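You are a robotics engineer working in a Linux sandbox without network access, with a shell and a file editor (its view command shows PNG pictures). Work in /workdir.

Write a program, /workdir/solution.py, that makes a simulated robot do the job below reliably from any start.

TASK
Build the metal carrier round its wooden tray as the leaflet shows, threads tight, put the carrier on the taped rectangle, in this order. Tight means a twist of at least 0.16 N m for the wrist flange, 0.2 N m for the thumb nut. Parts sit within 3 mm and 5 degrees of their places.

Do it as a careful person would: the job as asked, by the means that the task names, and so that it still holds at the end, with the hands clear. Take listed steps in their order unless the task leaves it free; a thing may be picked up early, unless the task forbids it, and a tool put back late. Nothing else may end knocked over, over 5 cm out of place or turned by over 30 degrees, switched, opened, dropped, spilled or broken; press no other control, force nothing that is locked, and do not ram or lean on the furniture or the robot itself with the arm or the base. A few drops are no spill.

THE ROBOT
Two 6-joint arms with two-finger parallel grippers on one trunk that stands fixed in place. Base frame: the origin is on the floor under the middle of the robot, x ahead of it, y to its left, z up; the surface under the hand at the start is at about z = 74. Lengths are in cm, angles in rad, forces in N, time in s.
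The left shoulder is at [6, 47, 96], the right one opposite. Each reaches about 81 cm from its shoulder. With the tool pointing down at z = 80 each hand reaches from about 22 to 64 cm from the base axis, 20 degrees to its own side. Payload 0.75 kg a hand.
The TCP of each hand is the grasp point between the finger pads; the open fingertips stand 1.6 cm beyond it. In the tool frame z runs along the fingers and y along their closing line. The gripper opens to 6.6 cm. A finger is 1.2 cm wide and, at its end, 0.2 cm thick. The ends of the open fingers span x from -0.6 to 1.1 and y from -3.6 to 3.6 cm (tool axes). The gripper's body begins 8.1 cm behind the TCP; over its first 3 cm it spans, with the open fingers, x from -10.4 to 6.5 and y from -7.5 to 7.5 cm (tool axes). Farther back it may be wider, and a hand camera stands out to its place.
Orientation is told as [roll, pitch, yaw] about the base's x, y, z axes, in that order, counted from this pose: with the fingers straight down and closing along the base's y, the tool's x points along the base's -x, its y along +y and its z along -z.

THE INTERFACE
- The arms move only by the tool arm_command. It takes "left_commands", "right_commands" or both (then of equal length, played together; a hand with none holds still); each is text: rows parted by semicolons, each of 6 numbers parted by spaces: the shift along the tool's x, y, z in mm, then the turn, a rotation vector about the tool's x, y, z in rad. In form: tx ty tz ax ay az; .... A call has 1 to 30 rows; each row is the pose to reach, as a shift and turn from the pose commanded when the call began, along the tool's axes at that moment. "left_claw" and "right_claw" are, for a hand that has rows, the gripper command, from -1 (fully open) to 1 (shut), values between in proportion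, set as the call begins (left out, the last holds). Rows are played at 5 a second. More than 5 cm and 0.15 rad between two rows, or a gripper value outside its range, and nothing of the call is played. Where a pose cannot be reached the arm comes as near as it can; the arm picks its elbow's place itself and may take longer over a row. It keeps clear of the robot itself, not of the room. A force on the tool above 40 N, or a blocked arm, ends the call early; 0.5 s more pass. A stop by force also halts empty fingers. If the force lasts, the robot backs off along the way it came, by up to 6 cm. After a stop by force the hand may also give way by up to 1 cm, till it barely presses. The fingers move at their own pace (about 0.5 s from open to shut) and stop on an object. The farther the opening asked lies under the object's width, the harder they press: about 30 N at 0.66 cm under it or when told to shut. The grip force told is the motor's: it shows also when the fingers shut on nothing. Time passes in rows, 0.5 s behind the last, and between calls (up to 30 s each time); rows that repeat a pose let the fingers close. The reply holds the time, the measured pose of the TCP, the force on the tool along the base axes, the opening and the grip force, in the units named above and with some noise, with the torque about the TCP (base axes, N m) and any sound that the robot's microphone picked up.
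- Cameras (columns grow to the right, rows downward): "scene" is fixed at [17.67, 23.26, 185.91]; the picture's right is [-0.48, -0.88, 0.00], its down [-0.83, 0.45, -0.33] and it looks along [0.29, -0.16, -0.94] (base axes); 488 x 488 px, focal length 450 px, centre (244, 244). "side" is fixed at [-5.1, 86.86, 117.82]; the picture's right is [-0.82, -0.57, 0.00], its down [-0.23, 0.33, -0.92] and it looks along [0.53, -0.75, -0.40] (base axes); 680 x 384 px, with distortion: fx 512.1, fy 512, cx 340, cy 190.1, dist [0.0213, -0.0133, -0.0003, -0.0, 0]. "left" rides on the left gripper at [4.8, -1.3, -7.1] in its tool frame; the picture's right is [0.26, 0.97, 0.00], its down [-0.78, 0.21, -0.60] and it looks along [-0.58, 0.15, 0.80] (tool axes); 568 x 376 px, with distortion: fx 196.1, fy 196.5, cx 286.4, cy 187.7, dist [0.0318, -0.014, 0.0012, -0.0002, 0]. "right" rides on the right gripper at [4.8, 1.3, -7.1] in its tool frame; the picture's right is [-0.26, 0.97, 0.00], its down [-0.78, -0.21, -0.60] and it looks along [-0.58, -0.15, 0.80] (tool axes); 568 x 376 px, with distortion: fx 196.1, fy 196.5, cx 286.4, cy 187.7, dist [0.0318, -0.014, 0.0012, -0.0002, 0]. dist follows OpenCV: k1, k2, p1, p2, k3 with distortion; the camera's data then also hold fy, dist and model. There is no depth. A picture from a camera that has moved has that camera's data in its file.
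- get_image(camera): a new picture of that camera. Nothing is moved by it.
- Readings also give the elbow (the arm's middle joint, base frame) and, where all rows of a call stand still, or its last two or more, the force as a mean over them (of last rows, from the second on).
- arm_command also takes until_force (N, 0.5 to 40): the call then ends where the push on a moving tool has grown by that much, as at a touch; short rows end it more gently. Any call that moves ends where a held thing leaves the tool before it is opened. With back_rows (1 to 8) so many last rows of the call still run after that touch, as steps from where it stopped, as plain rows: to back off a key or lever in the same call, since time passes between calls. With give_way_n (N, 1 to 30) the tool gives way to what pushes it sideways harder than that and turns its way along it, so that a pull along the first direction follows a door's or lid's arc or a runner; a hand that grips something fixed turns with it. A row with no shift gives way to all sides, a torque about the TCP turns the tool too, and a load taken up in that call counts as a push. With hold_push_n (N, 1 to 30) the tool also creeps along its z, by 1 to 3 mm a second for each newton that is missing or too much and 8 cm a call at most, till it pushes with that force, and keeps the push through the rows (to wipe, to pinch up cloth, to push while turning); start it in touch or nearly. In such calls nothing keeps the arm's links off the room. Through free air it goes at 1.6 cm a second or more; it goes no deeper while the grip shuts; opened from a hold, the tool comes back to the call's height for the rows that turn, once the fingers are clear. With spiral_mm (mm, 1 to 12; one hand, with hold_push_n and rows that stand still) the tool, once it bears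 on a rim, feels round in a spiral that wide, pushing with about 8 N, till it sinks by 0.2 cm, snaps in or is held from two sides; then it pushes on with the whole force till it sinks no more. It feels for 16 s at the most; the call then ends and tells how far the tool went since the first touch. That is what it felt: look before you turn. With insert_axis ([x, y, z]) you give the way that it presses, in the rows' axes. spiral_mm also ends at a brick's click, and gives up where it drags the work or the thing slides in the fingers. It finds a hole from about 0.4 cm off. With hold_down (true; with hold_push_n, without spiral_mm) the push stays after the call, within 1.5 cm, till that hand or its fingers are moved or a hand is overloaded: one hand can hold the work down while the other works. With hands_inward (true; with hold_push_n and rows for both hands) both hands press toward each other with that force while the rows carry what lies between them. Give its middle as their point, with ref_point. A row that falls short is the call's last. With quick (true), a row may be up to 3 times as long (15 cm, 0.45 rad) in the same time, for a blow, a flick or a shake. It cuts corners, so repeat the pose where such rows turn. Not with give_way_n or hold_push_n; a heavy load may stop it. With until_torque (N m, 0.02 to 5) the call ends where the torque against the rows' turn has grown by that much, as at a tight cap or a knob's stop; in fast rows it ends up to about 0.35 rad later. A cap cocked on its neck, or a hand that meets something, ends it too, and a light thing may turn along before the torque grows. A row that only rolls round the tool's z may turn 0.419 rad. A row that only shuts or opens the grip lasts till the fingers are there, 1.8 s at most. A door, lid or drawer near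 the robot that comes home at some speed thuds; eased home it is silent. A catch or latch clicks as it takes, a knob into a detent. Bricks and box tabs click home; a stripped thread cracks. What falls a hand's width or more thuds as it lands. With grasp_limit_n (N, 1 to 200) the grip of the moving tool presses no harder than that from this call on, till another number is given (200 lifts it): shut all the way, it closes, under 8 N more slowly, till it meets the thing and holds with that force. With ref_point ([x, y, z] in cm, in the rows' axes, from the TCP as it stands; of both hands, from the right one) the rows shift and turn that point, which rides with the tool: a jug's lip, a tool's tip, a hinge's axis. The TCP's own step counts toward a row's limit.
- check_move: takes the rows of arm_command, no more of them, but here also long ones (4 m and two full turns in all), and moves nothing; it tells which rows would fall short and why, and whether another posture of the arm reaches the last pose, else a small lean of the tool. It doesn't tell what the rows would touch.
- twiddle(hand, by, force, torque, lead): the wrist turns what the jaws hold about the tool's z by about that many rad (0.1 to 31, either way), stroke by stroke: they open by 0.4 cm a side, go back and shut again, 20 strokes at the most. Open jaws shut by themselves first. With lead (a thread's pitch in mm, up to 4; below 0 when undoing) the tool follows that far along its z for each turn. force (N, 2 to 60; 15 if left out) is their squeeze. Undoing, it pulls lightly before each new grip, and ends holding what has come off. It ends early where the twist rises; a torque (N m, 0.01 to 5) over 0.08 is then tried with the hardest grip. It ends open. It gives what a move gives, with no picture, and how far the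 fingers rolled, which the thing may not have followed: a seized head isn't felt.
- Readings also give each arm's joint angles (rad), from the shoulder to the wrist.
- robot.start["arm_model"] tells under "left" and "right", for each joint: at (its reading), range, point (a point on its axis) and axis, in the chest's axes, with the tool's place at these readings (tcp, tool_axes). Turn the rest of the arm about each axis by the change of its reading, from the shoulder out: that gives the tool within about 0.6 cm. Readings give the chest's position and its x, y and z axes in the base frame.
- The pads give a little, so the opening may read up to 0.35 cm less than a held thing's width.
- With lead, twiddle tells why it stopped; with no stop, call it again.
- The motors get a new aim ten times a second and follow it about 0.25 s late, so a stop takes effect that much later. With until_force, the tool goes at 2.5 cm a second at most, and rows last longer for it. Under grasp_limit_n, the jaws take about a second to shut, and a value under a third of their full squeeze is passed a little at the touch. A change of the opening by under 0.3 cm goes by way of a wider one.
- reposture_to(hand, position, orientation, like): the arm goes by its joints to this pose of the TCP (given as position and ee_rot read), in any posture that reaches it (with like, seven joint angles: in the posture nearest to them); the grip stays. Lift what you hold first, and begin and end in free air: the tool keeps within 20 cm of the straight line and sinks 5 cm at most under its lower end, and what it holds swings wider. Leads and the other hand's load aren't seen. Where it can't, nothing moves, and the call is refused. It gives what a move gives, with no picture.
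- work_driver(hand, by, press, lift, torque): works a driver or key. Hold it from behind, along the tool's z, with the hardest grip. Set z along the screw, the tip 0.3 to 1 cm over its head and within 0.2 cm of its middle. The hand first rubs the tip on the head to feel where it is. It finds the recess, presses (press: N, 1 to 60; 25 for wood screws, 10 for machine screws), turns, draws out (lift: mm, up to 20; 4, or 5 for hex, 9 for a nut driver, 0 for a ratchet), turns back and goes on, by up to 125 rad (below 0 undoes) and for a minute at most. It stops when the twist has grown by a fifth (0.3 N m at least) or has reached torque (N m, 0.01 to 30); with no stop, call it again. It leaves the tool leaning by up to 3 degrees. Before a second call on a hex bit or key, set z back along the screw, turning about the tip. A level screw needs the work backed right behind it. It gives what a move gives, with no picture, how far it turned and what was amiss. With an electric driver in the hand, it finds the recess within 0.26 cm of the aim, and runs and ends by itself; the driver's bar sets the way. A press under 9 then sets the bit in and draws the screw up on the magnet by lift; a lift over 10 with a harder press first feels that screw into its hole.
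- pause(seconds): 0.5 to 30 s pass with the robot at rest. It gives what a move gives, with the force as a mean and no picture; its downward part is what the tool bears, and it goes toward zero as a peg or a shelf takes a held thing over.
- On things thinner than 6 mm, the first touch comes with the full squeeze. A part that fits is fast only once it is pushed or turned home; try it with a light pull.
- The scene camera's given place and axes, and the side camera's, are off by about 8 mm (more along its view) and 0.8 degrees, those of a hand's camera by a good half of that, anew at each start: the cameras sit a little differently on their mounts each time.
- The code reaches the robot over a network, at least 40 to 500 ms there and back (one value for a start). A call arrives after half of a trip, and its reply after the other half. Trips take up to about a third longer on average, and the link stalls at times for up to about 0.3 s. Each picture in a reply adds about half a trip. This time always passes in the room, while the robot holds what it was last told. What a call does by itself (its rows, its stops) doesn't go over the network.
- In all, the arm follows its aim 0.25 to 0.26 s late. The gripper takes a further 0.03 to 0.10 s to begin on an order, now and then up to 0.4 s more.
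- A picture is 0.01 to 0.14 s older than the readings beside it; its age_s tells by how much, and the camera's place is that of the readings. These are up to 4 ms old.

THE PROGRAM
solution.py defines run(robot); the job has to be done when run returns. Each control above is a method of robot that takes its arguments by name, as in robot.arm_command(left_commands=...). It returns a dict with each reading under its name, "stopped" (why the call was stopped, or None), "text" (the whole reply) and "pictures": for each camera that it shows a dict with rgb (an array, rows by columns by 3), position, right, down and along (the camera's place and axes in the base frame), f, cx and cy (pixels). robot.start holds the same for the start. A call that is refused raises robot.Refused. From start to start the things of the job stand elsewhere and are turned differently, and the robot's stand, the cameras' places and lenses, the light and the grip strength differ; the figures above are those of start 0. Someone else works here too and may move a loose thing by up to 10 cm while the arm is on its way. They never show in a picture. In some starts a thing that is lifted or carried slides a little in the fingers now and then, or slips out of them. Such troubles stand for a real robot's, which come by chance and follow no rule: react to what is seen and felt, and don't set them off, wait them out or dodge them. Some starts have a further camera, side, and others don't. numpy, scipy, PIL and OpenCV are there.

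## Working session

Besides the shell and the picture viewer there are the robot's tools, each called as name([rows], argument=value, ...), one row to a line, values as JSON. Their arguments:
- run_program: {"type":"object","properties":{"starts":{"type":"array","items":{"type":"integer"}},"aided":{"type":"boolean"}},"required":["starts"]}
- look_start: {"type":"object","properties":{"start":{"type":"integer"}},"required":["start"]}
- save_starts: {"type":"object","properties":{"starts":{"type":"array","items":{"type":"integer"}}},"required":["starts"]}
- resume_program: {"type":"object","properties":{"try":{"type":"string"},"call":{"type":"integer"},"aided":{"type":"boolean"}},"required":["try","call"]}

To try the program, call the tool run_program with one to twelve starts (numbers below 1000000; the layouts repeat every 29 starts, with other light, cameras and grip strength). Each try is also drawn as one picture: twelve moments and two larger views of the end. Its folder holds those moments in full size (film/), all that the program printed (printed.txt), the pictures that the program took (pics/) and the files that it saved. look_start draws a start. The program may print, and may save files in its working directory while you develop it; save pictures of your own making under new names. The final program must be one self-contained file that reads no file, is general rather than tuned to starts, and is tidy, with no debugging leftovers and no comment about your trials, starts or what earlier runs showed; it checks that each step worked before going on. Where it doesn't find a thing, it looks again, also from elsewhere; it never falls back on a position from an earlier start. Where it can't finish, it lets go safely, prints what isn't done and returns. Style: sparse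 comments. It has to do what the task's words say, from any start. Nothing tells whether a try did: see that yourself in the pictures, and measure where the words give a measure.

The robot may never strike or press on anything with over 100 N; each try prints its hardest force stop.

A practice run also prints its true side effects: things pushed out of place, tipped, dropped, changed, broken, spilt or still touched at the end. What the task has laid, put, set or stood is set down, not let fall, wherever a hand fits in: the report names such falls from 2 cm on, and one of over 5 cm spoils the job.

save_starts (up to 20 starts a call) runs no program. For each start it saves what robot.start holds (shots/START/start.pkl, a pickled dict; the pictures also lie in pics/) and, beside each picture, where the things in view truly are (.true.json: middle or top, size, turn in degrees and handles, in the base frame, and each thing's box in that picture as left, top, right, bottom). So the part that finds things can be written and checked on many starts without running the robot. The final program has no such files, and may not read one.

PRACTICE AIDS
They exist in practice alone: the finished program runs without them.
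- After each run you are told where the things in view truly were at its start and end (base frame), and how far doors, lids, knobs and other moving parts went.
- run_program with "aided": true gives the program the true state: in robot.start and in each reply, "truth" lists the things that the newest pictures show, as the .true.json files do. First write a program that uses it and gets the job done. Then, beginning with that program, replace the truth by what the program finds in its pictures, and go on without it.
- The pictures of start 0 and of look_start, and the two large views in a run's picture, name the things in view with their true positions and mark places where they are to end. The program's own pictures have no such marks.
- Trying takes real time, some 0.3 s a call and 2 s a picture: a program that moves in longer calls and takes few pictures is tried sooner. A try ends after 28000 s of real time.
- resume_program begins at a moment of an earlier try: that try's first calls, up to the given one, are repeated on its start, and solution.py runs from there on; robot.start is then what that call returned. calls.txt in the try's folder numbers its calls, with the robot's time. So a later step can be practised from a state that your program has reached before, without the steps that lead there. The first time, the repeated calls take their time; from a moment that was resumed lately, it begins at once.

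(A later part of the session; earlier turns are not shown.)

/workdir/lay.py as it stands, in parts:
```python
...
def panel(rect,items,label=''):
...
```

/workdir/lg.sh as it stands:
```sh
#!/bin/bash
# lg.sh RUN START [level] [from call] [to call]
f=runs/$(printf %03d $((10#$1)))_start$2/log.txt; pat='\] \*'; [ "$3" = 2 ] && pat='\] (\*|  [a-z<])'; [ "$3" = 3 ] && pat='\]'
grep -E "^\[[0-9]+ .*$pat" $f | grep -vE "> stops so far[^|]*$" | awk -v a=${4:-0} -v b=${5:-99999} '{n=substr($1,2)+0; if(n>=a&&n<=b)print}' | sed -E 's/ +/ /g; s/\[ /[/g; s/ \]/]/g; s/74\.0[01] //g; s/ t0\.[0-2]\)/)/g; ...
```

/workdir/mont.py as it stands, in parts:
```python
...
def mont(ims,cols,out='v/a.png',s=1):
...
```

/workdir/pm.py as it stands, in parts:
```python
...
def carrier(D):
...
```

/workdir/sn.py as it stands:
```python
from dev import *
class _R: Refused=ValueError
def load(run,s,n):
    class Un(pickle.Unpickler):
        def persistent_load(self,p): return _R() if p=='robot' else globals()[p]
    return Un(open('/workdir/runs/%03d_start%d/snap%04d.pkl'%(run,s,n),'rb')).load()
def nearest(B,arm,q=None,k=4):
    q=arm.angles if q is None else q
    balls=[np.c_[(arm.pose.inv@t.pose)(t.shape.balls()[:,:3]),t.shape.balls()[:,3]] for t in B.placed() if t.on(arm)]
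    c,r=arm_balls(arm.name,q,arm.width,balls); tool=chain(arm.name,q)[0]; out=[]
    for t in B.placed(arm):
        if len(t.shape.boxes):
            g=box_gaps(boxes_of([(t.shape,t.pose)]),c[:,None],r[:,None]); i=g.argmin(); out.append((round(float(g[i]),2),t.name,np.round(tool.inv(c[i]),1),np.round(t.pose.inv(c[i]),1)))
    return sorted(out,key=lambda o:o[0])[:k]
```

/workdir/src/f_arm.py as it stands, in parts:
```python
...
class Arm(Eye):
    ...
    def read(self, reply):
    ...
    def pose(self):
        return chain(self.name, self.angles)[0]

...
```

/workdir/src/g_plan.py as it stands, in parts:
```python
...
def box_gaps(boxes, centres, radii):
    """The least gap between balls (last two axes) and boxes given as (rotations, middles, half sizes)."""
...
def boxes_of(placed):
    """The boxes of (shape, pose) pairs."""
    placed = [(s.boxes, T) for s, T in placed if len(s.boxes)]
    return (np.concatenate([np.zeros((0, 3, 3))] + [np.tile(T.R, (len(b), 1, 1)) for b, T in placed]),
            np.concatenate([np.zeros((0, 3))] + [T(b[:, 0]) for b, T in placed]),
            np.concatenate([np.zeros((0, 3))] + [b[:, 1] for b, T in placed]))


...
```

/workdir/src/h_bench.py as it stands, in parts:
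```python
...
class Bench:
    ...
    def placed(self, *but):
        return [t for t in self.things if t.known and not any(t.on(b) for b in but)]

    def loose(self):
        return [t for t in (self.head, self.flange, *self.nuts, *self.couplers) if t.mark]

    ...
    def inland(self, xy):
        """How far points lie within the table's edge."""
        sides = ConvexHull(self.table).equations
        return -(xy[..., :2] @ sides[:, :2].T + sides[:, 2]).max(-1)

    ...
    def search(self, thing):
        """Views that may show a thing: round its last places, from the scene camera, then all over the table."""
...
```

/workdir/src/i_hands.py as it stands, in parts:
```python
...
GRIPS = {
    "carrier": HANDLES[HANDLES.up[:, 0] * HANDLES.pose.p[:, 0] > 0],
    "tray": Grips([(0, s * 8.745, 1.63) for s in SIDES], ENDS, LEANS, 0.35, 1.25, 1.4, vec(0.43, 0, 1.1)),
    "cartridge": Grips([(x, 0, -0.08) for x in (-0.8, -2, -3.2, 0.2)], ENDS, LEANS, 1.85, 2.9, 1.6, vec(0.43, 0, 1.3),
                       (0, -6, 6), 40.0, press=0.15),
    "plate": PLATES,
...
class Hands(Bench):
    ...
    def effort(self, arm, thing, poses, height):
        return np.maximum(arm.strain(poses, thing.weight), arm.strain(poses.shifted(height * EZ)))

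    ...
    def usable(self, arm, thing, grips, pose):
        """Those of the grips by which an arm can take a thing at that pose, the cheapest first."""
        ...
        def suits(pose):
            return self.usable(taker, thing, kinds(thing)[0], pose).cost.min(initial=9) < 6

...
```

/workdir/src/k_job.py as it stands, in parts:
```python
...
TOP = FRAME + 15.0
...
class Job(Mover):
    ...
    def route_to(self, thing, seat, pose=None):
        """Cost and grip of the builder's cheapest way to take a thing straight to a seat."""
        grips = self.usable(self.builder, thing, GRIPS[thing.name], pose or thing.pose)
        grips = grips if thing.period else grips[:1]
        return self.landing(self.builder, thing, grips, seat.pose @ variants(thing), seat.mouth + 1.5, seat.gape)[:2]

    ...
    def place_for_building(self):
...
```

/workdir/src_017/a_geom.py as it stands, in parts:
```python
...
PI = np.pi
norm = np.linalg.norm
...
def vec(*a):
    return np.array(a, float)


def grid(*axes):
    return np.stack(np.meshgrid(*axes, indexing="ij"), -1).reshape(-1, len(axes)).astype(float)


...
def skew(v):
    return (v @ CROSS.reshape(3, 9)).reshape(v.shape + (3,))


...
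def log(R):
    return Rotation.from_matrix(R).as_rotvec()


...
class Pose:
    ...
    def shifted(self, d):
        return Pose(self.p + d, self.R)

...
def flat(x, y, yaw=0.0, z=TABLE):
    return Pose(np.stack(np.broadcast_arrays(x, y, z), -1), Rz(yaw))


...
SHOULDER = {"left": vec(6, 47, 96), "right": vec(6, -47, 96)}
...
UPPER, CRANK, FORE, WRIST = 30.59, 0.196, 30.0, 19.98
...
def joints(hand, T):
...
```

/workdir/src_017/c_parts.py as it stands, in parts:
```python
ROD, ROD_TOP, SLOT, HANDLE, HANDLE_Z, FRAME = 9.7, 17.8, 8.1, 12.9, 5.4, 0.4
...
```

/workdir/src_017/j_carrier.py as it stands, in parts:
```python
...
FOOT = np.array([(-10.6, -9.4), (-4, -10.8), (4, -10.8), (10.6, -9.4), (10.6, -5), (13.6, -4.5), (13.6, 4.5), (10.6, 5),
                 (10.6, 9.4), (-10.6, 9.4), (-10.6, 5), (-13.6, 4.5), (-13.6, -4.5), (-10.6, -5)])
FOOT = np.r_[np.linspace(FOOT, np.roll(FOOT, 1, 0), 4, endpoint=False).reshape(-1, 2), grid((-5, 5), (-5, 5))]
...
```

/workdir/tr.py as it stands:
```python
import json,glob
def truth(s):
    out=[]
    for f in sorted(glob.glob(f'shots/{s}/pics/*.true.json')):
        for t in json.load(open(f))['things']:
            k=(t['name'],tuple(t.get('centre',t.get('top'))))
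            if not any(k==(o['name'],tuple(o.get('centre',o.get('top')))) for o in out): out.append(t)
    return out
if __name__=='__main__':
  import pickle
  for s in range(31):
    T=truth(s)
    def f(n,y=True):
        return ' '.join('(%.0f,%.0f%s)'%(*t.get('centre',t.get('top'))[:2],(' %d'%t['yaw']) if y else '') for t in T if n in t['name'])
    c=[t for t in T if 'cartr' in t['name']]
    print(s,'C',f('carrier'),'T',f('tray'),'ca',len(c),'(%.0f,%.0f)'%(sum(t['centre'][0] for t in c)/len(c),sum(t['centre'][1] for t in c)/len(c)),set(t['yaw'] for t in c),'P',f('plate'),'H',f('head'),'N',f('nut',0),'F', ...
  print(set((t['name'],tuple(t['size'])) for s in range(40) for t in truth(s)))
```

```bash
cd /workdir; cat dry.py; cat t2.py; cat lay.py | head -50; ls runs/018_start67 runs/018_start68 | grep snap | tr '\n' ' '; W=170 ./lg.sh 18 67 1 | head -20
```

```text
# kinematic dry run of the planners on the true layouts
from dev import *
import lay,ba,traceback
from lay import layout,panel,put,uv
def dry(s,verbose=False,jitter=0,seed=0):
    st=start(s); L=layout(s); log_=[]; rs=np.random.default_rng(seed)
    class R: start=st; Refused=ValueError
    B=Job(R()); rect=L['rectangle'][0]; x,y=rect.p[:2]
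    B.table=vec((x-15.3,y-31),(x+55.5,y-31),(x+55.5,y+97),(x-15.3,y+97))
    cnt={}
    for t in B.things:
        if t.name in L:
            T=L[t.name][cnt.get(t.name,0)]; cnt[t.name]=cnt.get(t.name,0)+1
            if t.name=='pad' and T.R[1,0]>0: T=T@Pose(R=Rz(PI))
            t.stand(T)
    B.leaflet.stand(flat(x+36,y+30,0))
    if jitter:
        t=B.loose()[rs.integers(6)]; sp=B.free_spots(t); d=norm(sp.p-t.pose.p,axis=1); sp=sp[(d<10)&(d>4)]
        if len(sp.p): t.stand(sp[rs.integers(len(sp.p))])
    stat=dict(rows=0,maxs=0)
    for a in B.arms:
        a.cov=a.cov*1e-3
        a.learn=lambda:None
        def play(aims,opening=None,a=a,**o):
            stat['rows']+=len(aims.p)+2.5; a.aim=aims[-1]
            if opening is not None: a.width=opening if opening>0 else a.pending; a.squeeze=30*(opening==0)
            return True
        def follow(legs,step=3.2,free=True,a=a,f=a.follow,**o):
            assert all(np.isfinite(l).all() for l in legs); f(legs,step,False); a.q=legs[-1][-1]; stat['maxs']=max(stat['maxs'],stretch(a.name,chain(a.name,np.vstack(legs))[0]).max()); return True
        a.play=play; a.follow=follow
    def come_to(arm,thing,grip,f=B.come_to):
        arm.pending=grip.width; R=grip.held.R
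        log_.append('%s:%s%s%s'%(arm.name[0].upper(),thing.name[:4],'/%d'%round(np.degrees(np.arcsin(R[2,0]))) if abs(R[2,0])>.01 else '','s%d'%round(np.degrees(grip.skew))+('e%.0f'%abs(grip.pose(grip.pad)[1])) if grip.skew and thing.name!='carrier' else '')+'(%.0f)'%grip.cost); f(arm,thing,grip)
    B.come_to=come_to; B.picture=lambda e:None; B.spot=B.measure=lambda *a,**k:True; B.review=lambda:None; B.confirm=lambda *a:True
    B.screw=B.tighten=lambda *a:None; B.click=lambda a,s:setattr(a,"snapped",True) or True; B.prepare=lambda:None; B.feel=lambda *a:None
    shots=[]; trails=[]
    def snap(n):
        im=panel(rect,[(t.name,t.pose) for t in B.placed()],'%d %s'%(s,n))
        for T in trails: put(im,*T,col=(0,0,255),fill=False)
        trails.clear(); shots.append(im)
    def sd(arm,target,f=B.set_down): trails.append((B.holding(arm).name,target)); f(arm,target)
    B.set_down=sd
    def rec(tr): log_.append('!'+str(tr)); raise tr
    B.recover=rec
    t0=time.process_time()
    try:
        for n,f in B.steps():
            f(); log_.append('|')
            if n=='room for building': log_.append('S2(%.0f,%.0f,%.0f)'%(*B.carrier.pose.p[:2],np.degrees(B.carrier.pose.yaw)))
            if n in('room for building','the couplers'): snap(n)
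    except Exception as e:
        log_.append('FAIL '+n+' '+repr(e)); snap('fail')
        if not isinstance(e,Trouble) or verbose: traceback.print_exc()
    print(s,'cpu %.0f t %.0f maxs %.1f'%(time.process_time()-t0,stat['rows']*.2,stat['maxs']),' '.join(log_).replace('| |','|'),flush=True)
    return shots,B
if __name__=='__main__':
    from multiprocessing import Pool
    S=[int(a) for a in sys.argv[1:]] or range(29)
    def one(s): return dry(s,len(S)==1)[0]
    with Pool(2) as P: out=P.map(one,S,1)
    mont([i for o in out for i in (o+o)[:2]],4 if len(S)<15 else 6,'v/a.png',1 if len(S)<15 else .8)
from dry import *
def mk(s):
    st=start(s); L=layout(s)
    class R: start=st; Refused=ValueError
    B=Job(R()); rect=L['rectangle'][0]; x,y=rect.p[:2]
    B.table=vec((x-15.3,y-31),(x+55.5,y-31),(x+55.5,y+97),(x-15.3,y+97)); cnt={}
    for t in B.things:
        if t.name in L:
            T=L[t.name][cnt.get(t.name,0)]; cnt[t.name]=cnt.get(t.name,0)+1
            if t.name=='pad' and T.R[1,0]>0: T=T@Pose(R=Rz(PI))
            t.stand(T)
    B.leaflet.stand(flat(x+36,y+30,0)); return B
if __name__=='__main__':
  for s in range(29):
    B=mk(s); arm=B.left; out=[]
    for c in B.cartridges:
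        room=B.room(arm,c,width=2.9); best=[]
        for sk in (0,6,12,18):
            G=Grips([(x, 0, -0.08) for x in (-0.8, -2, -3.2, 0.2)], ENDS, LEANS, 1.85, 2.9, 1.6, vec(0.43, 0, 1.3),(-sk,sk))
            u=B.usable(arm,c,G,c.pose); best.append(len(u.cost))
        if best[0]<8: out.append((B.cartridges.index(c),best,round(float(min(box_gaps(boxes_of([(p.shape,p.pose)]),c.pose(vec((-3,0,9),(0,0,9))),0) for p in B.plates)),1)))
    print(s,out,'tray',len(B.usable(arm,B.tray,GRIPS['tray'],B.tray.pose).cost))
from dev import *
from tr import truth
import ba
def layout(s):
    """true poses by name"""
    T=truth(s); L={}
    def g(n): return [t for t in T if n in t['name']]
    L['carrier']=[tpose(t) for t in g('carrier')]; L['tray']=[tpose(t) for t in g('tray')]; L['head']=[tpose(t) for t in g('head')]
    L['nut']=[tpose(t) for t in g('nut')]; L['flange']=[tpose(t) for t in g('flange')]; L['coupler']=[tpose(t) for t in g('coupler')]
    L['rectangle']=[tpose(t) for t in g('rectangle')]
    c=np.array([t['centre'] for t in g('cartridge')]); 
    if len(c)==5:
        d=c[-1]-c[0]; L['pad']=[flat(*c.mean(0)[:2],np.arctan2(d[1],d[0])+PI/2)]
    p=g('plate')
    if len(p)==2: L['rack']=[flat(*np.mean([t['centre'] for t in p],0)[:2],np.radians(p[0]['yaw']))]
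    return L
COL=dict(carrier=(160,160,160),tray=(60,140,200),head=(0,0,0),nut=(0,160,255),flange=(200,0,200),coupler=(255,0,0),pad=(70,70,70),rack=(30,80,120))
K=2.6
def uv(p): return np.stack([(72-p[...,1])*K,(92-p[...,0])*K],-1)
def panel(rect,items,label=''):
    im=np.full((int(90*K),int(150*K),3),255,np.uint8)
    if rect is not None:
        x,y=rect.p[:2]; cv2.fillPoly(im,[uv(vec((x-15.5,y-31),(x+55.5,y-31),(x+55.5,y+97),(x-15.5,y+97))).astype(np.int32)],(215,240,215))
        cv2.polylines(im,[uv(rect(oblong(16.5,12.5,0))).astype(np.int32)],True,(0,200,220),2)
    for s in SHOULDER.values():
        for r in (52,68): cv2.circle(im,tuple(uv(s).astype(int)),int(r*K),(150,150,255) if r==52 else (220,200,200),1,cv2.LINE_AA)
    for n,T in items: put(im,n,T)
    cv2.putText(im,str(label),(3,16),0,.55,(0,0,0),1,cv2.LINE_AA)
    return im
def put(im,n,T,col=None,fill=True):
    if n not in COL: return
    for m,h in ba.SH(n).boxes:
        q=(uv(T(m+oblong(h[0],h[1],0)))*8).astype(np.int32)
        cv2.fillPoly(im,[q],col or COL[n],cv2.LINE_AA,3) if fill else cv2.polylines(im,[q],True,col or COL[n],1,cv2.LINE_AA,3)
    if n=='carrier': cv2.circle(im,tuple(uv(T(vec(0,-10,0))).astype(int)),3,(0,0,255),-1)
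if __name__=='__main__':
    ims=[]
    for s in range(29):
        L=layout(s); ims.append(panel(L['rectangle'][0] if L['rectangle'] else None,[(n,T) for n in L for T in L[n]],s))
    mont(ims,4)
snap0058.pkl snap0089.pkl snap0112.pkl snap0161.pkl snap0201.pkl snap0271.pkl snap0405.pkl snap0498.pkl snap0561.pkl snap0838.pkl snap0970.pkl snap0973.pkl snap1039.pkl [0 0s p0] * STEP 0 finding the parts
[58 113s p26] * STEP 1 room for the tray
[58 113s p26] * STEP 2 the tray
[58 113s p26] * take left tray (48.68 17.12 y86.5) lean-45 skew0 cost2.2
[89 162s p38] * installed tray [0.11 0.04 -0.04|0.1 0.0 0.0] T[0.11 -0. 1.5] y0 t0
[89 162s p38] * STEP 3 room for building
[89 162s p38] * TROUBLE there is no place to build the carrier station<place_for_building<persist
[89 162s p38] * TROUBLE there is no place to build the carrier station<place_for_building<persist
[89 162s p38] * TROUBLE there is no place to build the carrier station<place_for_building<persist
[89 162s p38] * TROUBLE there is no place to build the carrier station<place_for_building<persist
[89 162s p38] * TROUBLE there is no place to build the carrier station<place_for_building<persist
[89 162s p38] * TROUBLE there is no place to build the carrier station<place_for_building<persist
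[89 162s p38] * TROUBLE there is no place to build the carrier station<place_for_building<persist
```

```bash
cd /workdir; cat > q2.py <<'E'
from sn import *
from lay import panel,put
ims=[]
for run,s,n in ((18,67,89),(18,68,1039),(18,44,941)):
    B=load(run,s,n); ims.append(panel(B.tape.pose,[(t.name,t.pose) for t in B.placed()],'%d'%s))
mont(ims,3,'v/a.png',1.3)
B=load(18,67,89)
st=B.station
def station(cost,suits):
    def s2():
        a=[any(B.route_to(t, seat)[1] for t in B.cartridges) for seat in B.grooves]
        b=[[round(float(B.route_to(t, seat)[0]),1) for t in B.plates] for seat in B.slots]
        r=suits(); print(np.round(B.carrier.pose.p[:2]),round(np.degrees(B.carrier.pose.yaw)),a,b,r); return r
    return st(cost,s2)
B.station=station
B.gather=lambda s:print('gather')
B.shift_carrier=lambda s:print('shift')
try: B.place_for_building()
except Trouble as e: print(e)
for t in B.plates: print(t.pose.p, len(B.usable(B.left,t,GRIPS['plate'],t.pose).cost))
E
python q2.py | head -70
```

```text
[46. 12.] -135 [True, True, True, True, False] [[1.5, 5.3], [1.5, 5.8]] False
there is no place to build the carrier
[60.35  34.837 74.999] 160
[65.227 35.941 74.999] 150
```

View /workdir/v/a.png

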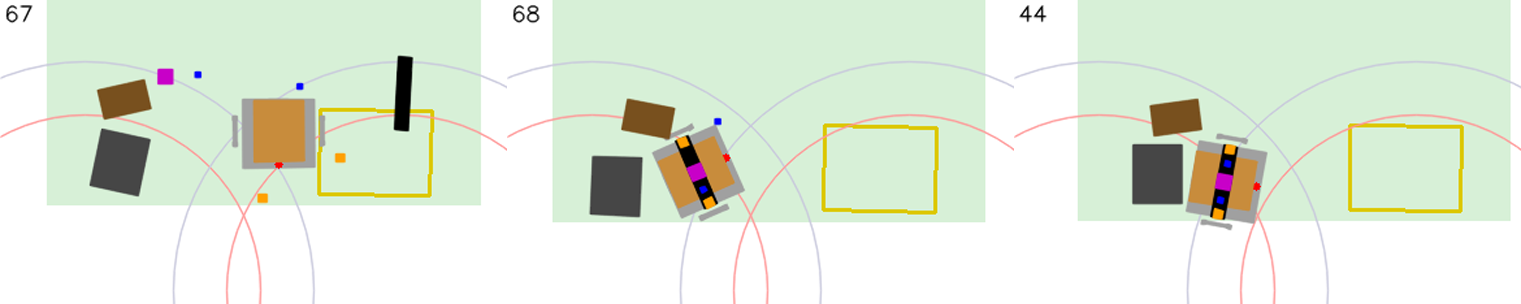

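```bash
cd /workdir; cat tw.py tc.py; python tw.py 18 44 800 848 | tail -32 | cut -c1-150; cat src/f_arm.py | sed -n 60,241p
```

```text
# tw.py RUN START from to: roll, twist, width in each grip
import sys,pickle,numpy as np
from scipy.spatial.transform import Rotation as Ro
d=pickle.load(open('/workdir/runs/%03d_start%s/data.pkl'%(int(sys.argv[1]),sys.argv[2]),'rb'))
line=''
for i in range(int(sys.argv[3]),int(sys.argv[4])+1):
    k,a,r=d['calls'][i-1]
    if k=='get_image' or 'left_commands' not in a: continue
    if a.get('left_claw')==1:
        if line: print(line)
        line='%d g%.0f:'%(i,r['left_finger_force']); q0=r['left_joint angles'][-1]
    if line and r['left_finger_force']>5:
        line+=' %d/%d/%d'%(np.degrees(r['left_joint angles'][-1]-q0),100*r['left_moment'][2],round(100*r['left_gripper_width'])%100)+('!' if r['stopped'] else '')
print(line)
# tc.py RUN START name from to : per-call truth of a thing in the carrier's frame
from dev import *
import pickle
run,st,name,a,b=sys.argv[1:6]
d=pickle.load(open('runs/%03d_start%s/data.pkl'%(int(run),st),'rb'))
for n in range(int(a),int(b)+1):
    k,g,r=d['calls'][n-1]
    if k!='arm_command' or 'left_commands' not in g: print(n,k,g.get('camera','')); continue
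    C=[t for t in r['truth'] if t['name']=='carrier'][0]; F=flat(*C['centre'][:2],np.radians(C['yaw']))@Pose((0,.7,0))
    p=np.array(r['left_position']); P=min([t for t in r['truth'] if name in t['name']],key=lambda t:norm(t['centre']-p))
    ro,pi,ya=r['left_ee_rot']; T=Pose(p,Rz(ya)@Ry(pi)@Rx(ro)@DOWN)
    print(n,len(g['left_commands'].split(';')),np.round(joints('left',T),4),'tcp',np.round(F.inv(p),2),'T',np.round(F.inv(np.array(P['centre'])),2),P['tilt'],np.round(r['left_force']))
803 g32: 0/3/90 -323/7/90
808 g32: 0/2/91 -326/9/91
814 g32: 0/1/4 -325/8/4
820 g32: 0/1/88 -326/6/89
825 g32: 0/0/91 -153/-23/88! -152/-22/88
838 g31: 0/-12/4 -4/23/4 -9/31/4 -15/32/4 -19/61/4 -19/-10/4
        """How awkward these tool poses are for the arm; infinite where it cannot take them."""
        q = joints(self.name, T) - self.x[:6]
        reach = stretch(self.name, T)
        reach = np.maximum(reach, np.sqrt(UPPER ** 2 + FORE ** 2 + 2 * UPPER * FORE * np.cos(q[..., 2] - CRANK)))
        cost = (np.maximum(reach - 52, 0) / 4) ** 2 + 2 * np.maximum(reach - 57, 0) ** 2 + 0.5 * q[..., 3] ** 2
        cost += (np.maximum(0.6 - q[..., 4], 0) / 0.35) ** 2 + (np.maximum(np.abs(q[..., 5]) - 2.4, 0) / 0.6) ** 2
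        cost += (np.maximum(q[..., 1] - 1.13, 0) / 0.03) ** 2
        if load > HEAVY:
            cost += (np.maximum(self.burden(q)[..., 1] + 0.09 - STRENGTH, 0) / 0.06) ** 2
        return np.where(np.all((q > LOW) & (q < HIGH), -1) & (reach < 59.3), cost, np.inf)

    def burden(self, q):
        """What the arm's own weight puts on each joint."""
        tool, _, points = chain(self.name, q)
        out = Rz(SIGN[self.name] * q[..., 0])[..., :1]
        levers = (np.stack([points[..., 2, :], points[..., 3, :], tool.p], -2) - SHOULDER[self.name]) @ out
        return levers[..., 0] @ np.array([(0, 0.016, -0.04, 0, 0, 0), (0, 0.016, 0.052, 0, -0.1, 0),
                                          (0, 0.009, -0.012, 0, 0.1, 0)])

    def lead(self, q, way):
        """By how much the aims must lead the joints, against weight and friction, to move them that way."""
        (tool, axes, points), loads = chain(self.name, q), self.burden(q)
        sag = vec(0, 0.6, -3, 0, 0, 0) - vec(0, 16, 2.6, 0, 1.6, 0) * loads
        stick = vec(2.4, 8.7, 4.5, 3, 4, 2.8) + vec(0, 7, 2.3, 0, 0, 0) * loads
        bend = self.load * np.cross(axes, tool.p[..., None, :] - points)[..., 2] / STIFFNESS
        return (sag + way * stick) / 1000 + way * self.stick + bend

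    def guess_aim(self, aim, doubt):
        """The readings do not tell the pose last commanded, so it is estimated along with the friction."""
        self.aim = aim
        self.unsure[:6], self.unsure[:, :6] = 0, 0
        self.unsure[:6, :6] = spread(*[doubt] * 3, *[doubt / 40] * 3)

    def learn(self):
        """Takes in where the joints that moved last have stopped, with nothing in the tool's way."""
        q, way = joints(self.name, self.aim), self.way
        tool, axes, points = chain(self.name, q)
        back = np.linalg.inv(np.c_[np.cross(axes, tool.p - points), axes].T)
        H, moved = np.c_[-back, np.diag(way)], way != 0
        S = (H @ self.unsure @ H.T + back @ spread(*[0.07] * 3, *[0.0025] * 3) @ back.T + 2e-6 * np.eye(6))[moved][:, moved]
        miss = (q - self.lead(self.q, way) - self.q)[moved]
        surprise = miss @ np.linalg.solve(S, miss)
        if surprise > 30:
            self.unsure[:6, :6] += spread(*[0.05] * 3, *[0.001] * 3)
        gain = self.unsure @ H[moved].T @ np.linalg.inv(S) / max(1, surprise / 30)
        step = gain @ miss
        self.aim, self.stick = self.aim.nudged(step[:6]), self.stick + step[6:]
        self.unsure = self.unsure - gain @ H[moved] @ self.unsure + spread(*[0.005] * 3, *[1e-4] * 3, *[1e-5] * 6)

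    def play(self, aims, opening=None, **options):
        """Sends aims, as the motors read them; tells whether all of them were played."""
        if opening is not None:
            options[self.name + "_claw"] = float(np.clip(1 - 2 * opening / OPEN, -1, 1))
        for i in range(0, len(aims.p), 30):
            rel, end = self.aim.inv @ aims[i:i + 30], aims[i:i + 30][-1]
            turns = log(rel.R)
            turns -= 2 * PI * unit(turns) * (np.cumsum(norm(np.diff(turns, axis=0, prepend=0), axis=1) > PI) % 2)[:, None]
            rows = ";".join(" ".join(f"{v:.5f}" for v in row) for row in np.c_[10 * rel.p, turns])
            self.read(self.robot.arm_command(**{self.name + "_commands": rows}, **options))
            if "now the measured" in self.reply["text"]:
                self.guess_aim(self.told, 0.1)
                return False
            if self.reply["stopped"] or "out of reach" in self.reply["text"]:
                self.guess_aim(self.told, 0.5)
                return False
            carry = np.eye(12)
            carry[:6, :6] = lever(end.p - self.aim.p)
            self.aim, self.unsure = end, carry @ self.unsure @ carry.T
        return True

    def follow(self, legs, step=3.2, free=True, **options):
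        """Goes along runs of joint angles; free says that the tool meets nothing on the way."""
        rows, last = [], joints(self.name, self.aim)
        for leg in legs:
            way = np.diff(leg, axis=0)
            way = np.sign(way) * (np.abs(way) * len(way) > 0.0008)
            q = leg - self.x[:6]
            aims = np.r_[[last], q + self.lead(q, np.r_[way[:1], way])]
            aims[:, 1], aims[:, 2] = np.minimum(aims[:, 1], 1.215), np.maximum(aims[:, 2], 0.5)
            T = chain(self.name, aims)[0]
            d = T[1:].minus(T[:-1])
            most = np.r_[3.2, np.full(len(way), step)]
            pace = np.max([norm(d[:, :3], axis=1) / most, norm(d[:, 3:], axis=1) / np.minimum(0.135, 0.07 * most),
                           np.abs(np.diff(aims[:, :3], axis=0)).max(1) / np.minimum(0.1, 0.035 * most)], 0)
            s = np.r_[0, np.cumsum(pace + 1e-9)]
            n = int(s[-1]) + 1
            marks = np.linspace(0, s[-1], n + 1)[1:]
            if n > 2:
                marks = np.interp(np.r_[np.arange(0.5, n), n], np.arange(n + 1), np.r_[0, marks])
            rows += [[np.interp(m, s, column) for column in aims.T] for m in marks]
            last = aims[-1]
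        before = self.angles
        done = self.play(chain(self.name, np.array(rows + rows[-1:]))[0], **options)
        far = np.abs(leg[-1] - leg[-8:][0]) > 0.004
        self.way = way[-1] * far * done * ((self.angles - before) * way[-1] > 0.003 if len(legs) == 1 else 1)
        if free:
            self.learn()
        return done

    def straight(self, goal, start=None):
        start = start or self.pose
        d = goal.minus(start)
        count = 2 + int(norm(d[:3]) / 0.4 + norm(d[3:]) / 0.03)
        return joints(self.name, start.nudged(np.linspace(0, 1, count)[:, None] * d))

    def line(self, goal, step=1.5, **options):
        if stretch(self.name, goal) > 60:
            raise Trouble(f"the {self.name} arm does not reach far enough")
        return self.follow([self.straight(goal)], step, **options)

    def rise(self, height, step=0.8):
        """Goes straight up, and inward as far as the arm's length and strength demand."""
        goal, most = self.pose.shifted(height * EZ), STRENGTH + 0.08 if self.load > HEAVY else np.inf
        while stretch(self.name, goal) > 59.5 or self.burden(joints(self.name, goal))[1] > most:
            goal = goal.shifted(0.1 * unit((SHOULDER[self.name] - goal.p) * (1, 1, 0)))
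        return self.line(goal, step, free=False)

    def settle(self, goal, points=(TIP,), within=0.07, height=0.15, tries=5, hover=0.0, lean=0.02):
        """Brings points of the tool to where the goal has them, by as few joints as will do.

        With hover it stays that much higher, so that a dip takes the points there.
        """
        urge = np.zeros(6)
        for i in range(tries + 1):
            q = self.angles
            tool, axes, hubs = chain(self.name, q)
            shifts = np.r_[np.cross(axes[:, None], tool(points) - hubs[:, None]), [tool(points) - goal(points)]]
            up = shifts[..., 2].mean(1)
            A = np.c_[shifts[..., :2].reshape(7, -1) / within, np.r_[axes, [tool.minus(goal)[3:]]] / lean]
            A = np.c_[A - bool(hover) * np.outer(up / up[1], A[1]), (up - hover * (np.arange(7) == 6)) / height]
            slope, miss = A[:6], A[6]
            if np.abs(miss).max() < 1:
                return True
            if i < tries:
                some = SUBSETS[:, :, None] * slope
                steps = -np.linalg.solve(some @ some.swapaxes(1, 2) + 400 * np.eye(6), some @ miss[:, None])[..., 0]
                left, scatter = np.abs(miss + steps @ slope), SUBSETS @ np.square(0.002 * norm(slope, axis=1))
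                step = steps[np.argmin(scatter + np.square(left).sum(1) + 100 * np.maximum(left.max(1) - 0.8, 0))]
                self.follow([np.array([q, q + step + urge * np.sign(step)])], 1.5)
                urge = np.minimum(urge + 0.001, 0.004) * ((self.angles - q) * step < 0.25 * step ** 2)
        return False

    def dip(self, z, step=0.3):
        """Goes up or down to a height by the shoulder alone; friction holds the other joints."""
        q, swing = self.angles, (self.pose.p[2] - z) / self.radius(self.pose)
        return self.follow([np.array([q, q + swing * np.eye(6)[1]])], step, free=swing < 0)

    def rest(self, rows=2, opening=None, **options):
        """Lets each joint rest in the middle of its friction."""
        aim = chain(self.name, self.q + self.lead(self.q, 0))[0]
        d = aim.minus(self.aim)
        n = 1 + int(norm(d[:3]) / 3 + norm(d[3:]) / 0.1)
        return self.play(self.aim.nudged(np.minimum(np.arange(1, n + rows) / n, 1)[:, None] * d), opening, **options)

    def jaws(self, opening, rows=3, **options):
        return self.rest(rows, opening, **options)

    def bear(self, load):
        """Takes a change of the weight in the hand into account."""
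        self.load = load
        self.unsure[:3, :3] += spread(0.02, 0.02, 0.08)

    def press(self, force):
        """Pushes straight down with about that force."""
        self.load -= force
        self.follow([np.array([self.angles, self.angles + (0, 0.001, 0.001, 0, 0, 0)])], free=False)
        self.load += force

    def sway(self, turns):
        """Swings the aim about the wrist by these small turns, a row for each."""
        wrist = Pose(self.aim.p - WRIST * self.aim.R[:, 2])
        return self.play(wrist @ Pose(R=exp(turns)) @ wrist.inv @ self.aim)

    @property
    def spun(self):
        return SIGN[self.name] * self.q[5]

    def roll(self, angle, step=0.4, still=2, about=0.0, **options):
        """Turns the tool about its own axis, or one that lies so far beside it along the pads."""
        n = 1 + int(abs(angle) / step)
        turns = Pose(about * EX, Rz(angle * np.minimum(np.arange(1, n + 1 + still) / n, 1)))
        return self.play(self.aim @ turns @ Pose(-about * EX), **options)
```

```bash
cd /workdir; cat > q3.py <<'E'
import pickle,sys,re,numpy as np
for run in (17,18):
  import glob
  for f in sorted(glob.glob('runs/%03d_start*'%run)):
    L=open(f+'/log.txt',errors='replace').read(); m=re.search(r'\[(\d+) [^\n]*installed flange',L); e=re.search(r'\[(\d+) [^\n]*STEP 9',L)
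    if not (m and e): continue
    d=pickle.load(open(f+'/data.pkl','rb')); out=[]; last=None
    for n in range(int(m[1]),int(e[1])+1):
        k,g,r=d['calls'][n-1]
        C=[t for t in r.get('truth',[]) if t['name']=='carrier']
        if not C: continue
        y=C[0]['yaw']
        if last is not None and abs(y-last)>0.8: out.append('%d:%s%+.0f(%.2f)'%(n,'S' if g.get('until_torque') else 'w',y-last,r['left_moment'][2]))
        last=y
    print(f[5:],re.findall(r'wrench flange ([\d.]+)',L),' '.join(out))
E
python q3.py
```

```text
017_start15 ['0.30'] 845:S-11(-0.10)
017_start17 ['0.34'] 802:S-1(0.08) 819:S-1(0.08) 824:S-14(-0.23) 842:w-3(0.45)
017_start18 ['0.28'] 772:S-8(-0.20) 792:w-1(0.35)
017_start19 ['0.29'] 
017_start21 ['0.34'] 814:S-1(-0.26) 831:w-1(0.44)
017_start22 ['0.27'] 698:S-1(0.08) 713:S-1(0.08)
017_start24 ['0.29'] 873:S-9(-0.15) 893:w-1(0.25) 894:w-2(0.28) 895:w-4(0.24) 896:w-5(0.26) 897:w-2(0.26) 898:w-5(0.35) 899:w-5(0.34)
017_start25 ['0.38'] 746:S-2(0.01) 768:S-14(-0.18)
017_start26 ['0.29'] 750:S-1(0.06) 766:S-2(0.06) 776:S-11(-0.21) 789:w-1(-0.11)
017_start30 ['0.29'] 728:S-1(0.10) 733:S-1(0.04) 749:S-2(-0.08) 771:w-1(0.37)
017_start31 ['0.31'] 765:S-2(0.03) 771:S-1(0.10) 781:S-1(0.12) 787:S-18(-0.09) 807:w-1(0.26)
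017_start32 ['0.28'] 835:S+1(0.05) 840:S-1(0.10) 845:S-1(0.09) 875:w-1(0.15) 877:w-1(0.32) 878:w-1(0.35)
018_start44 ['0.42'] 804:S-1(0.07) 826:S-11(-0.23) 840:w-1(0.31) 842:w-3(0.61)
018_start58 ['0.31'] 687:S-1(0.08) 692:S-1(0.02) 709:S-10(-0.19)
018_start60 ['0.29'] 803:S-14(-0.14)
018_start63 ['0.29'] 
018_start64 ['0.35'] 786:S-1(0.07) 796:S-1(-0.28) 812:w-1(0.48)
018_start65 ['0.29'] 806:S-1(0.04) 811:S+1(0.04) 816:S-1(0.04)
018_start66 ['0.44'] 687:S-3(0.03) 692:S-1(0.09) 701:S-2(-0.26) 716:w-1(-0.09)
018_start68 ['0.07', '0.30'] 894:S-1(0.02) 911:S-1(0.12) 916:S-15(-0.10) 946:S-19(-0.17)
018_start69 ['0.28'] 772:S-2(0.06) 777:S-1(0.05) 783:S-1(0.04) 788:S-18(-0.12) 806:w-1(0.22)
018_start71 ['0.41'] 676:S-1(0.07) 681:S-5(-0.24)
```

```bash
cd /workdir; python tw.py 18 68 885 972 | cut -c1-200; W=170 ./lg.sh 18 68 2 880 1040 | cut -c1-170 | head -50; for s in 44 58 60 63 64 65 66 68 69 71; do echo "$s $(grep -a 'wrench nut' runs/018_start$s/log.txt | awk '{printf "%s/%s ",$7,substr($8,1,1)}')"; done
```

```text
893 g33: 0/3/92 -311/2/92
898 g33: 0/7/89 -326/7/89
905 g32: 0/5/90 -325/4/90
910 g33: 0/-3/92 -326/12/92
915 g33: 0/3/90 -147/-10/90! -146/-16/90
933 g33: 0/-18/2 -4/19/7 -24/51/6 -24/-38/6
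945 g33: 0/-5/93 -2/-17/93! -1/-11/93
961 g33: 0/-6/2 -4/23/2 -9/38/2 -15/37/2 -15/-1/2
[881 1494s p206] dipped [0.01 0.02 1.01|0.0 -0.5 0.0] w3.93 F[-0. 0. 2.] T[-0.18 0.01 21.5] y-8 t2
[882 1495s p206] lower True calls 1 [0.15 0.08 0.55|0.1 -0.2 0.0] w3.91 F[8. -7. 17.] T[-0.08 0.06 21.1] y-9 t0
[883 1495s p207] sight flange [0.08 0.10 0.54|0.3 0.3 0.0] w3.91 F[8. -7. 17.] T[-0.08 0.06 21.1] y-9 t0
[887 1500s p208] * installed flange [0.12 0.05 0.51|0.3 0.3 -0.0] T[-0.08 0.06 21.1] y-9 t0
[916 1561s p213] <arm_command> stopped in row 9 (left hand): the torque grew by the amount asked; the commanded pose is now the measured one
[921 1567s p214] * screwed flange (-1.0, 0.0) [-0.00 0.00 0.15|0.0 -0.0 0.0] T[-0.15 0. 20.6] y13 t0 H17.7 t0
[940 1592s p216] * wrench flange 0.07 True T[-0.01 0.01 20.6] y-8 t0 H17.7 t0
[946 1602s p217] <arm_command> stopped in row 2 (left hand): the torque grew by the amount asked; the commanded pose is now the measured one
[951 1609s p218] * screwed flange () [0.00 0.00 0.15|0.0 0.0 0.0] T[-0.02 -0.03 20.6] y9 t0 H17.7 t0
[969 1635s p220] * wrench flange 0.30 True T[-0.11 0.01 20.6] y-5 t0 H17.7 t0
[970 1635s p221] * STEP 9 the couplers
[970 1635s p221] * take left coupler (29.83 25.63 y90.3) lean0 skew0 cost0.0
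[973 1643s p222] * TROUBLE the coupler is not where it should be measure<come_to<grasp<take<fetch<install<persist
[975 1646s p223] hunt 222 left coupler NO {}
[977 1648s p224] hunt 223 left coupler NO {}
[979 1651s p225] hunt 224 left coupler NO {}
[981 1654s p226] hunt 225 left coupler ('(36.68 29.11 y0.0)', 'tilt0.0', 'sh0.95') {}
[983 1657s p227] hunt 226 left coupler ('(36.72 29.04 y0.0)', 'tilt0.0', 'sh0.92') {}
[983 1657s p227] * take left coupler (36.72 29.04 y0.0) lean0 skew0 cost0.0
[991 1671s p229] taken w1.47 F[0. -0. -8.] inhand [-0.03 0.01 -0.] T[1.69 12.63 5.5] y-46 t1
[993 1677s p230] sight coupler [0.07 0.01 3.42|-1.1 0.1 0.0] w1.41 F[-11. 11. -6.] T[-5.47 -0.13 23.7] y39 t1
[995 1679s p231] sight coupler [0.12 -0.02 2.04|-1.2 0.3 0.0] w1.41 F[2. -2. 6.] T[-5.52 -0.22 22.3] y39 t1
[995 1679s p231] aligned [0.12 -0.02 2.04|-1.2 0.3 0.0]
[1000 1685s p231] dipped [0.04 -0.07 0.94|-0.1 0.1 -0.0] w1.41 F[-1. 0. 7.] T[-5.56 -0.32 21.2] y39 t2
[1002 1688s p231] lower True calls 2 [-0.05 -0.29 0.65|-0.6 0.0 0.0] w1.40 F[5. -8. 17.] T[-5.82 -0.64 21.1] y37 t15
[1005 1691s p231] * click False w1.40 F[3. -2. 20.] T[-5.82 -0.41 20.5] y36 t22
[1007 1693s p232] sight coupler [-0.38 -0.51 2.36|2.9 -1.3 0.0] w1.40 F[-1. 1. -8.] T[-5.73 -0.45 22.6] y36 t22
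[1009 1696s p233] sight coupler [0.42 0.72 1.88|13.0 -7.5 0.5] w1.40 F[12. -13. 1.] T[-5.39 0.05 22.3] y37 t19
[1011 1698s p234] sight coupler [0.07 -0.02 2.11|1.1 -0.3 0.0] w1.40 F[11. -9. 1.] T[-5.52 -0.22 22.6] y37 t4
[1011 1698s p234] aligned [0.07 -0.02 2.11|1.1 -0.3 0.0]
[1022 1711s p234] dipped [0.07 -0.02 0.71|0.6 0.3 0.0] w1.40 F[-7. 5. 0.] T[-5.52 -0.22 21.2] y37 t3
[1023 1713s p234] lower True calls 1 [0.09 -0.06 0.71|-0.8 -0.4 0.0] w1.40 F[13. -8. 4.] T[-5.52 -0.22 21.2] y37 t2
[1026 1716s p234] * click False w1.40 F[-0. 1. 19.] T[-5.52 -0.22 21.2] y38 t1
[1028 1718s p235] sight coupler [0.15 -0.13 2.12|-0.6 -0.0 0.0] w1.40 F[0. 0. -8.] T[-5.38 -0.18 22.6] y38 t2
[1028 1718s p235] aligned [0.15 -0.13 2.12|-0.6 -0.0 0.0]
[1031 1722s p235] dipped [-0.02 0.03 0.70|0.1 0.5 -0.0] w1.40 F[-2. 1. 4.] T[-5.56 -0.09 21.2] y38 t2
[1032 1724s p235] lower True calls 1 [-0.04 0.05 0.10|0.0 -0.1 -0.0] w1.40 F[2. -1. 6.] T[-5.56 -0.09 20.6] y38 t2
[1033 1725s p235] <arm_command> heard: snap
[1035 1727s p235] * click True w2.60 F[4. -3. 8.] T[-5.52 -0. 20.1] y38 t0
[1039 1732s p236] * installed coupler [-0.02 0.15 -0.06|0.0 0.0 -0.0] T[-5.52 -0. 20.1] y38 t0
[1039 1732s p236] * TROUBLE the coupler cannot be brought to its place fetch<install<persist
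[1039 1732s p236] * TROUBLE the coupler cannot be brought to its place fetch<install<persist
[1039 1732s p236] * TROUBLE the coupler cannot be brought to its place fetch<install<persist
[1039 1732s p236] * TROUBLE the coupler cannot be brought to its place fetch<install<persist
[1039 1732s p236] * TROUBLE the coupler cannot be brought to its place fetch<install<persist
[1039 1732s p236] * TROUBLE the coupler cannot be brought to its place fetch<install<persist
[1039 1732s p236] * TROUBLE the coupler cannot be brought to its place fetch<install<persist
44 0.40/T 0.30/T 
58 0.13/T 0.27/T 0.27/T 
60 0.30/T 0.12/F 0.32/F 0.31/T 
63 0.35/T 0.12/F 0.28/F 0.31/T 
64 0.24/F 0.28/T 0.10/F 0.33/T 
65 0.22/T 0.20/T 0.24/T 0.21/T 0.26/T 
66 0.31/T 0.16/F 0.32/T 
68 0.15/F 0.12/F 0.16/F 0.38/T 0.26/T 0.25/T 
69 0.23/F 0.23/T 0.11/T 0.28/T 0.24/T 0.21/T 
71 0.24/T 0.23/T 0.29/T 
```

```bash
cd /workdir; cat > q2.py <<'E'
from sn import *
B=load(18,67,89); self=B
print(B.table, B.pad.pose.p, B.rack.pose.p,WRIST)
now=B.carrier.pose
spots = flat(*grid(np.arange(26, 66, .75), np.arange(-45, 46, .75), now.yaw + np.arange(-12, 12) * PI / 12).T)
wrists = spots(vec((-ROD, 0, TOP + 5 + WRIST), (ROD, 0, TOP + 5 + WRIST), (0, 0, TOP + 9 + WRIST)))
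reach = norm(wrists - SHOULDER['left'], axis=2).max(1)
spots=spots[reach<59]; reach=reach[reach<59]
inl=B.inland(spots.p); k=inl>7; spots,reach,inl=spots[k],reach[k],inl[k]
boxes = boxes_of((t.shape, t.pose) for t in self.placed(self.carrier, *self.arms, *self.loose()))
gaps = np.concatenate([box_gaps(boxes, spots[i:i + 200](FOOT), 0) for i in range(0, len(spots.p), 200)])
for I in (11.7,10.5,9.5,8.5,7.5):
    for g in (1.2,.6):
        k=(inl>I)&(gaps>g); j=np.flatnonzero(k)[np.argmin(reach[k])]; print(I,g,k.sum(),(k&(reach<58)).sum(),round(reach[j],1),spots.p[j],round(np.degrees(spots[j].yaw)))
B=load(18,44,941)
for arm in B.arms:
    G=GRIPS['carrier']; P=B.carrier.pose@G.pose; c=B.effort(arm,B.carrier,P,G.above+1); ok=np.isfinite(c)
    room=B.room(arm,width=G.gape); g=np.minimum(room(joints(arm.name,P[ok])),room(joints(arm.name,P[ok].shifted(3.2*G.up[ok]@B.carrier.pose.R.T))))
    for side in (-1,1):
        s=np.sign(G.pose.p[ok,0])==side
        if s.any():
            j=np.argmax(np.where(s,g,-99)); arm.width=3; print(arm.name,side,s.sum(),'best gap',g[j].round(2),'cost',c[ok][j].round(1),np.degrees(G.skew[ok][j]).round(), nearest(B,arm,joints(arm.name,P[ok][j]),2))
E
python q2.py; grep -n "def stand_shape" -A14 src/*.py; grep -n "def carrier_shape" -A34 src/c_parts.py
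```

```text
[[ 73.5  59.5]
 [ 33.   59. ]
 [ 32.5  10. ]
 [ 32.5 -69.5]
 [ 61.  -70. ]
 [ 90.  -70. ]
 [ 97.  -68. ]
 [ 98.5 -67.5]
 [ 99.5 -67. ]
 [ 99.5  59. ]
 [ 85.5  59.5]] [44.055 36.642 74.   ] [62.788 35.389 73.999] 19.98
11.7 1.2 62 22 55.9 [44.75 13.5  74.  ] -135
11.7 0.6 82 34 55.9 [44.75 13.5  74.  ] -135
10.5 1.2 151 70 54.9 [43.25 13.5  74.  ] -135
10.5 0.6 191 95 54.4 [43.25 14.25 74.  ] -135
9.5 1.2 218 113 54.4 [42.5 13.5 74. ] -135
9.5 0.6 272 148 53.9 [42.5  14.25 74.  ] -135
8.5 1.2 306 169 53.9 [41.75 13.5  74.  ] -135
8.5 0.6 373 215 53.4 [41.75 14.25 74.  ] -135
7.5 1.2 541 340 52.4 [40.25 14.25 74.  ] -135
7.5 0.6 637 409 51.9 [40.25 15.   74.  ] -135
left -1 111 best gap -0.42 cost 1.3 -7.0 [(-0.42, 'plate', array([-1.3, -6. , -9.2]), array([ 0.2,  8.2, 13.2])), (0.02, 'head', array([ 5.3, -1.3, -8.3]), array([-12.8,   1.9,   0.1]))]
left 1 8 best gap -0.46 cost 1.6 7.0 [(-0.46, 'plate', array([-1.4,  3.6, -5.8]), array([1.8, 6.6, 9.9])), (0.91, 'carrier', array([ 0.7, -1.6,  1.3]), array([14.4,  1.1,  4.6]))]
right -1 57 best gap -0.86 cost 0.2 -7.0 [(-0.86, 'plate', array([-1.3, -6. , -9.2]), array([ 0. , -5.3, 14.8])), (-0.0, 'nut', array([ -6. ,  -1.2, -11.5]), array([-3.6, -2.5,  2.7]))]
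src/g_plan.py:38:def stand_shape():
src/g_plan.py-39-    S = Shape()
src/g_plan.py-40-    S.bulk((-30, 17.5), (-65, 65), (40, 84))
src/g_plan.py-41-    for s in SIDES:
src/g_plan.py-42-        S.bulk((-4, 15), (s * 37, s * 57), (84, 100))
src/g_plan.py-43-    return S
src/g_plan.py-44-
src/g_plan.py-45-
src/g_plan.py-46-def route(hand, start, goal, room, margin):
src/g_plan.py-47-    """Joint angles to go by from start to goal; room(q) gives the gap to everything."""
src/g_plan.py-48-    weights = vec(50, 50, 35, 14, 18, 9)
src/g_plan.py-49-    ends = np.array([start, goal])
src/g_plan.py-50-    tools = chain(hand, ends)[0][:, None]
src/g_plan.py-51-    shafts = joints(hand, tools.shifted(np.arange(0, 15, 1.5)[:, None] * EZ))
src/g_plan.py-52-    gaps = room(shafts.reshape(-1, 6)).reshape(2, -1)
7:def carrier_shape(x=10.6, y=9.38, win_x=5.54, win_y=7.84, ear_x=13.6, ear_y=4.48, post=3.8, bar=0.56, rod=0.29,
8-                  stop=1.35, tab=0.68, jaw=2.5, gap=0.22, flare=0.36, cheek=0.61, face=0.35):
9-    S = Shape()
10-    S.block((-4, 4), (-10.8, -y), (0, tab))
11-    S.bulk((-x, x), (-10.8, y), (0, FRAME))
12-    for s in SIDES:
13-        for xs, ys in (((s * win_x, s * x), (-y, y)), ((-win_x, win_x), (s * win_y, s * y)),
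14-                       ((s * x, s * ear_x), (-ear_y, ear_y))):
15-            S.loop(grid(xs, ys, [face])[[0, 1, 3, 2]])
16-        S.block((-3, 3), (s * 9.1, s * 9.35), (FRAME, stop))
17-        S.post(s * ROD, (FRAME, ROD_TOP - 0.2), rod, ends=(0.5, 0))
18-        S.cone((s * ROD, 0, ROD_TOP - 0.2), (s * ROD, 0, ROD_TOP), rod, 0.2, ends=(0, 1))
19-        S.cone((s * HANDLE, 0.8 - post, HANDLE_Z), (s * HANDLE, post - 0.8, HANDLE_Z), bar)
20-        S.bulk((-3, 3), (s * 9.1, s * 9.35), (0, stop))
21-        S.bulk((s * ROD - 0.3, s * ROD + 0.3), (-0.3, 0.3), (0, ROD_TOP))
22-        S.bulk((s * HANDLE - 0.5, s * HANDLE + 0.5), (-4.3, 4.3), (HANDLE_Z - 0.5, HANDLE_Z + 0.5))
23-        for t in SIDES:
24-            S.bulk((s * HANDLE - 0.6, s * HANDLE + 0.6), (t * 3.2, t * 4.4), (0, HANDLE_Z))
25-            S.cone((s * HANDLE, t * post, 0.8), (s * HANDLE, t * post, HANDLE_Z - 0.8), bar)
26-            S.bulk((s * SLOT - cheek, s * SLOT + cheek), (t * 4.6, t * 7.1), (0, jaw))
27-            S.block((s * SLOT - cheek, s * SLOT + cheek), (t * 6.82, t * 7.03), (FRAME, jaw))
28-            for k in SIDES:
29-                S.solid([(s * SLOT + k * dx, t * dy, z) for dy in (4.6, 6.65)
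30-                         for dx, z in ((gap, FRAME), (cheek, FRAME), (flare, jaw), (cheek, jaw))], 1)
31-    S.paint(grid((-3, -1.5, 0, 1.5, 3), [-10.1], [tab]), RED, 1.5)
32-    S.paint(grid((-9.5, -6.6, 6.6, 9.5), (-8, -3, 3, 8), [FRAME]), GREY, 1.5)
33-    S.paint(grid((-HANDLE, HANDLE), (-2.5, 0, 2.5), [HANDLE_Z]), DARK, 0.5)
34-    return S
35-
36-
37-def tray_shape(x=7.3, y=8.9, z=2.2, wall=0.31, floor=0.42, rib=0.98, rib_half=0.545, rib_x=6.85):
38-    S = Shape()
39-    S.block((-x, x), (-y, y), (0, floor), 0)
40-    S.bulk((-x, x), (-y, y), (0, floor))
41-    for outline in (oblong(x, y, z), oblong(x - wall, y - wall, z), oblong(x, y, 0)):
```

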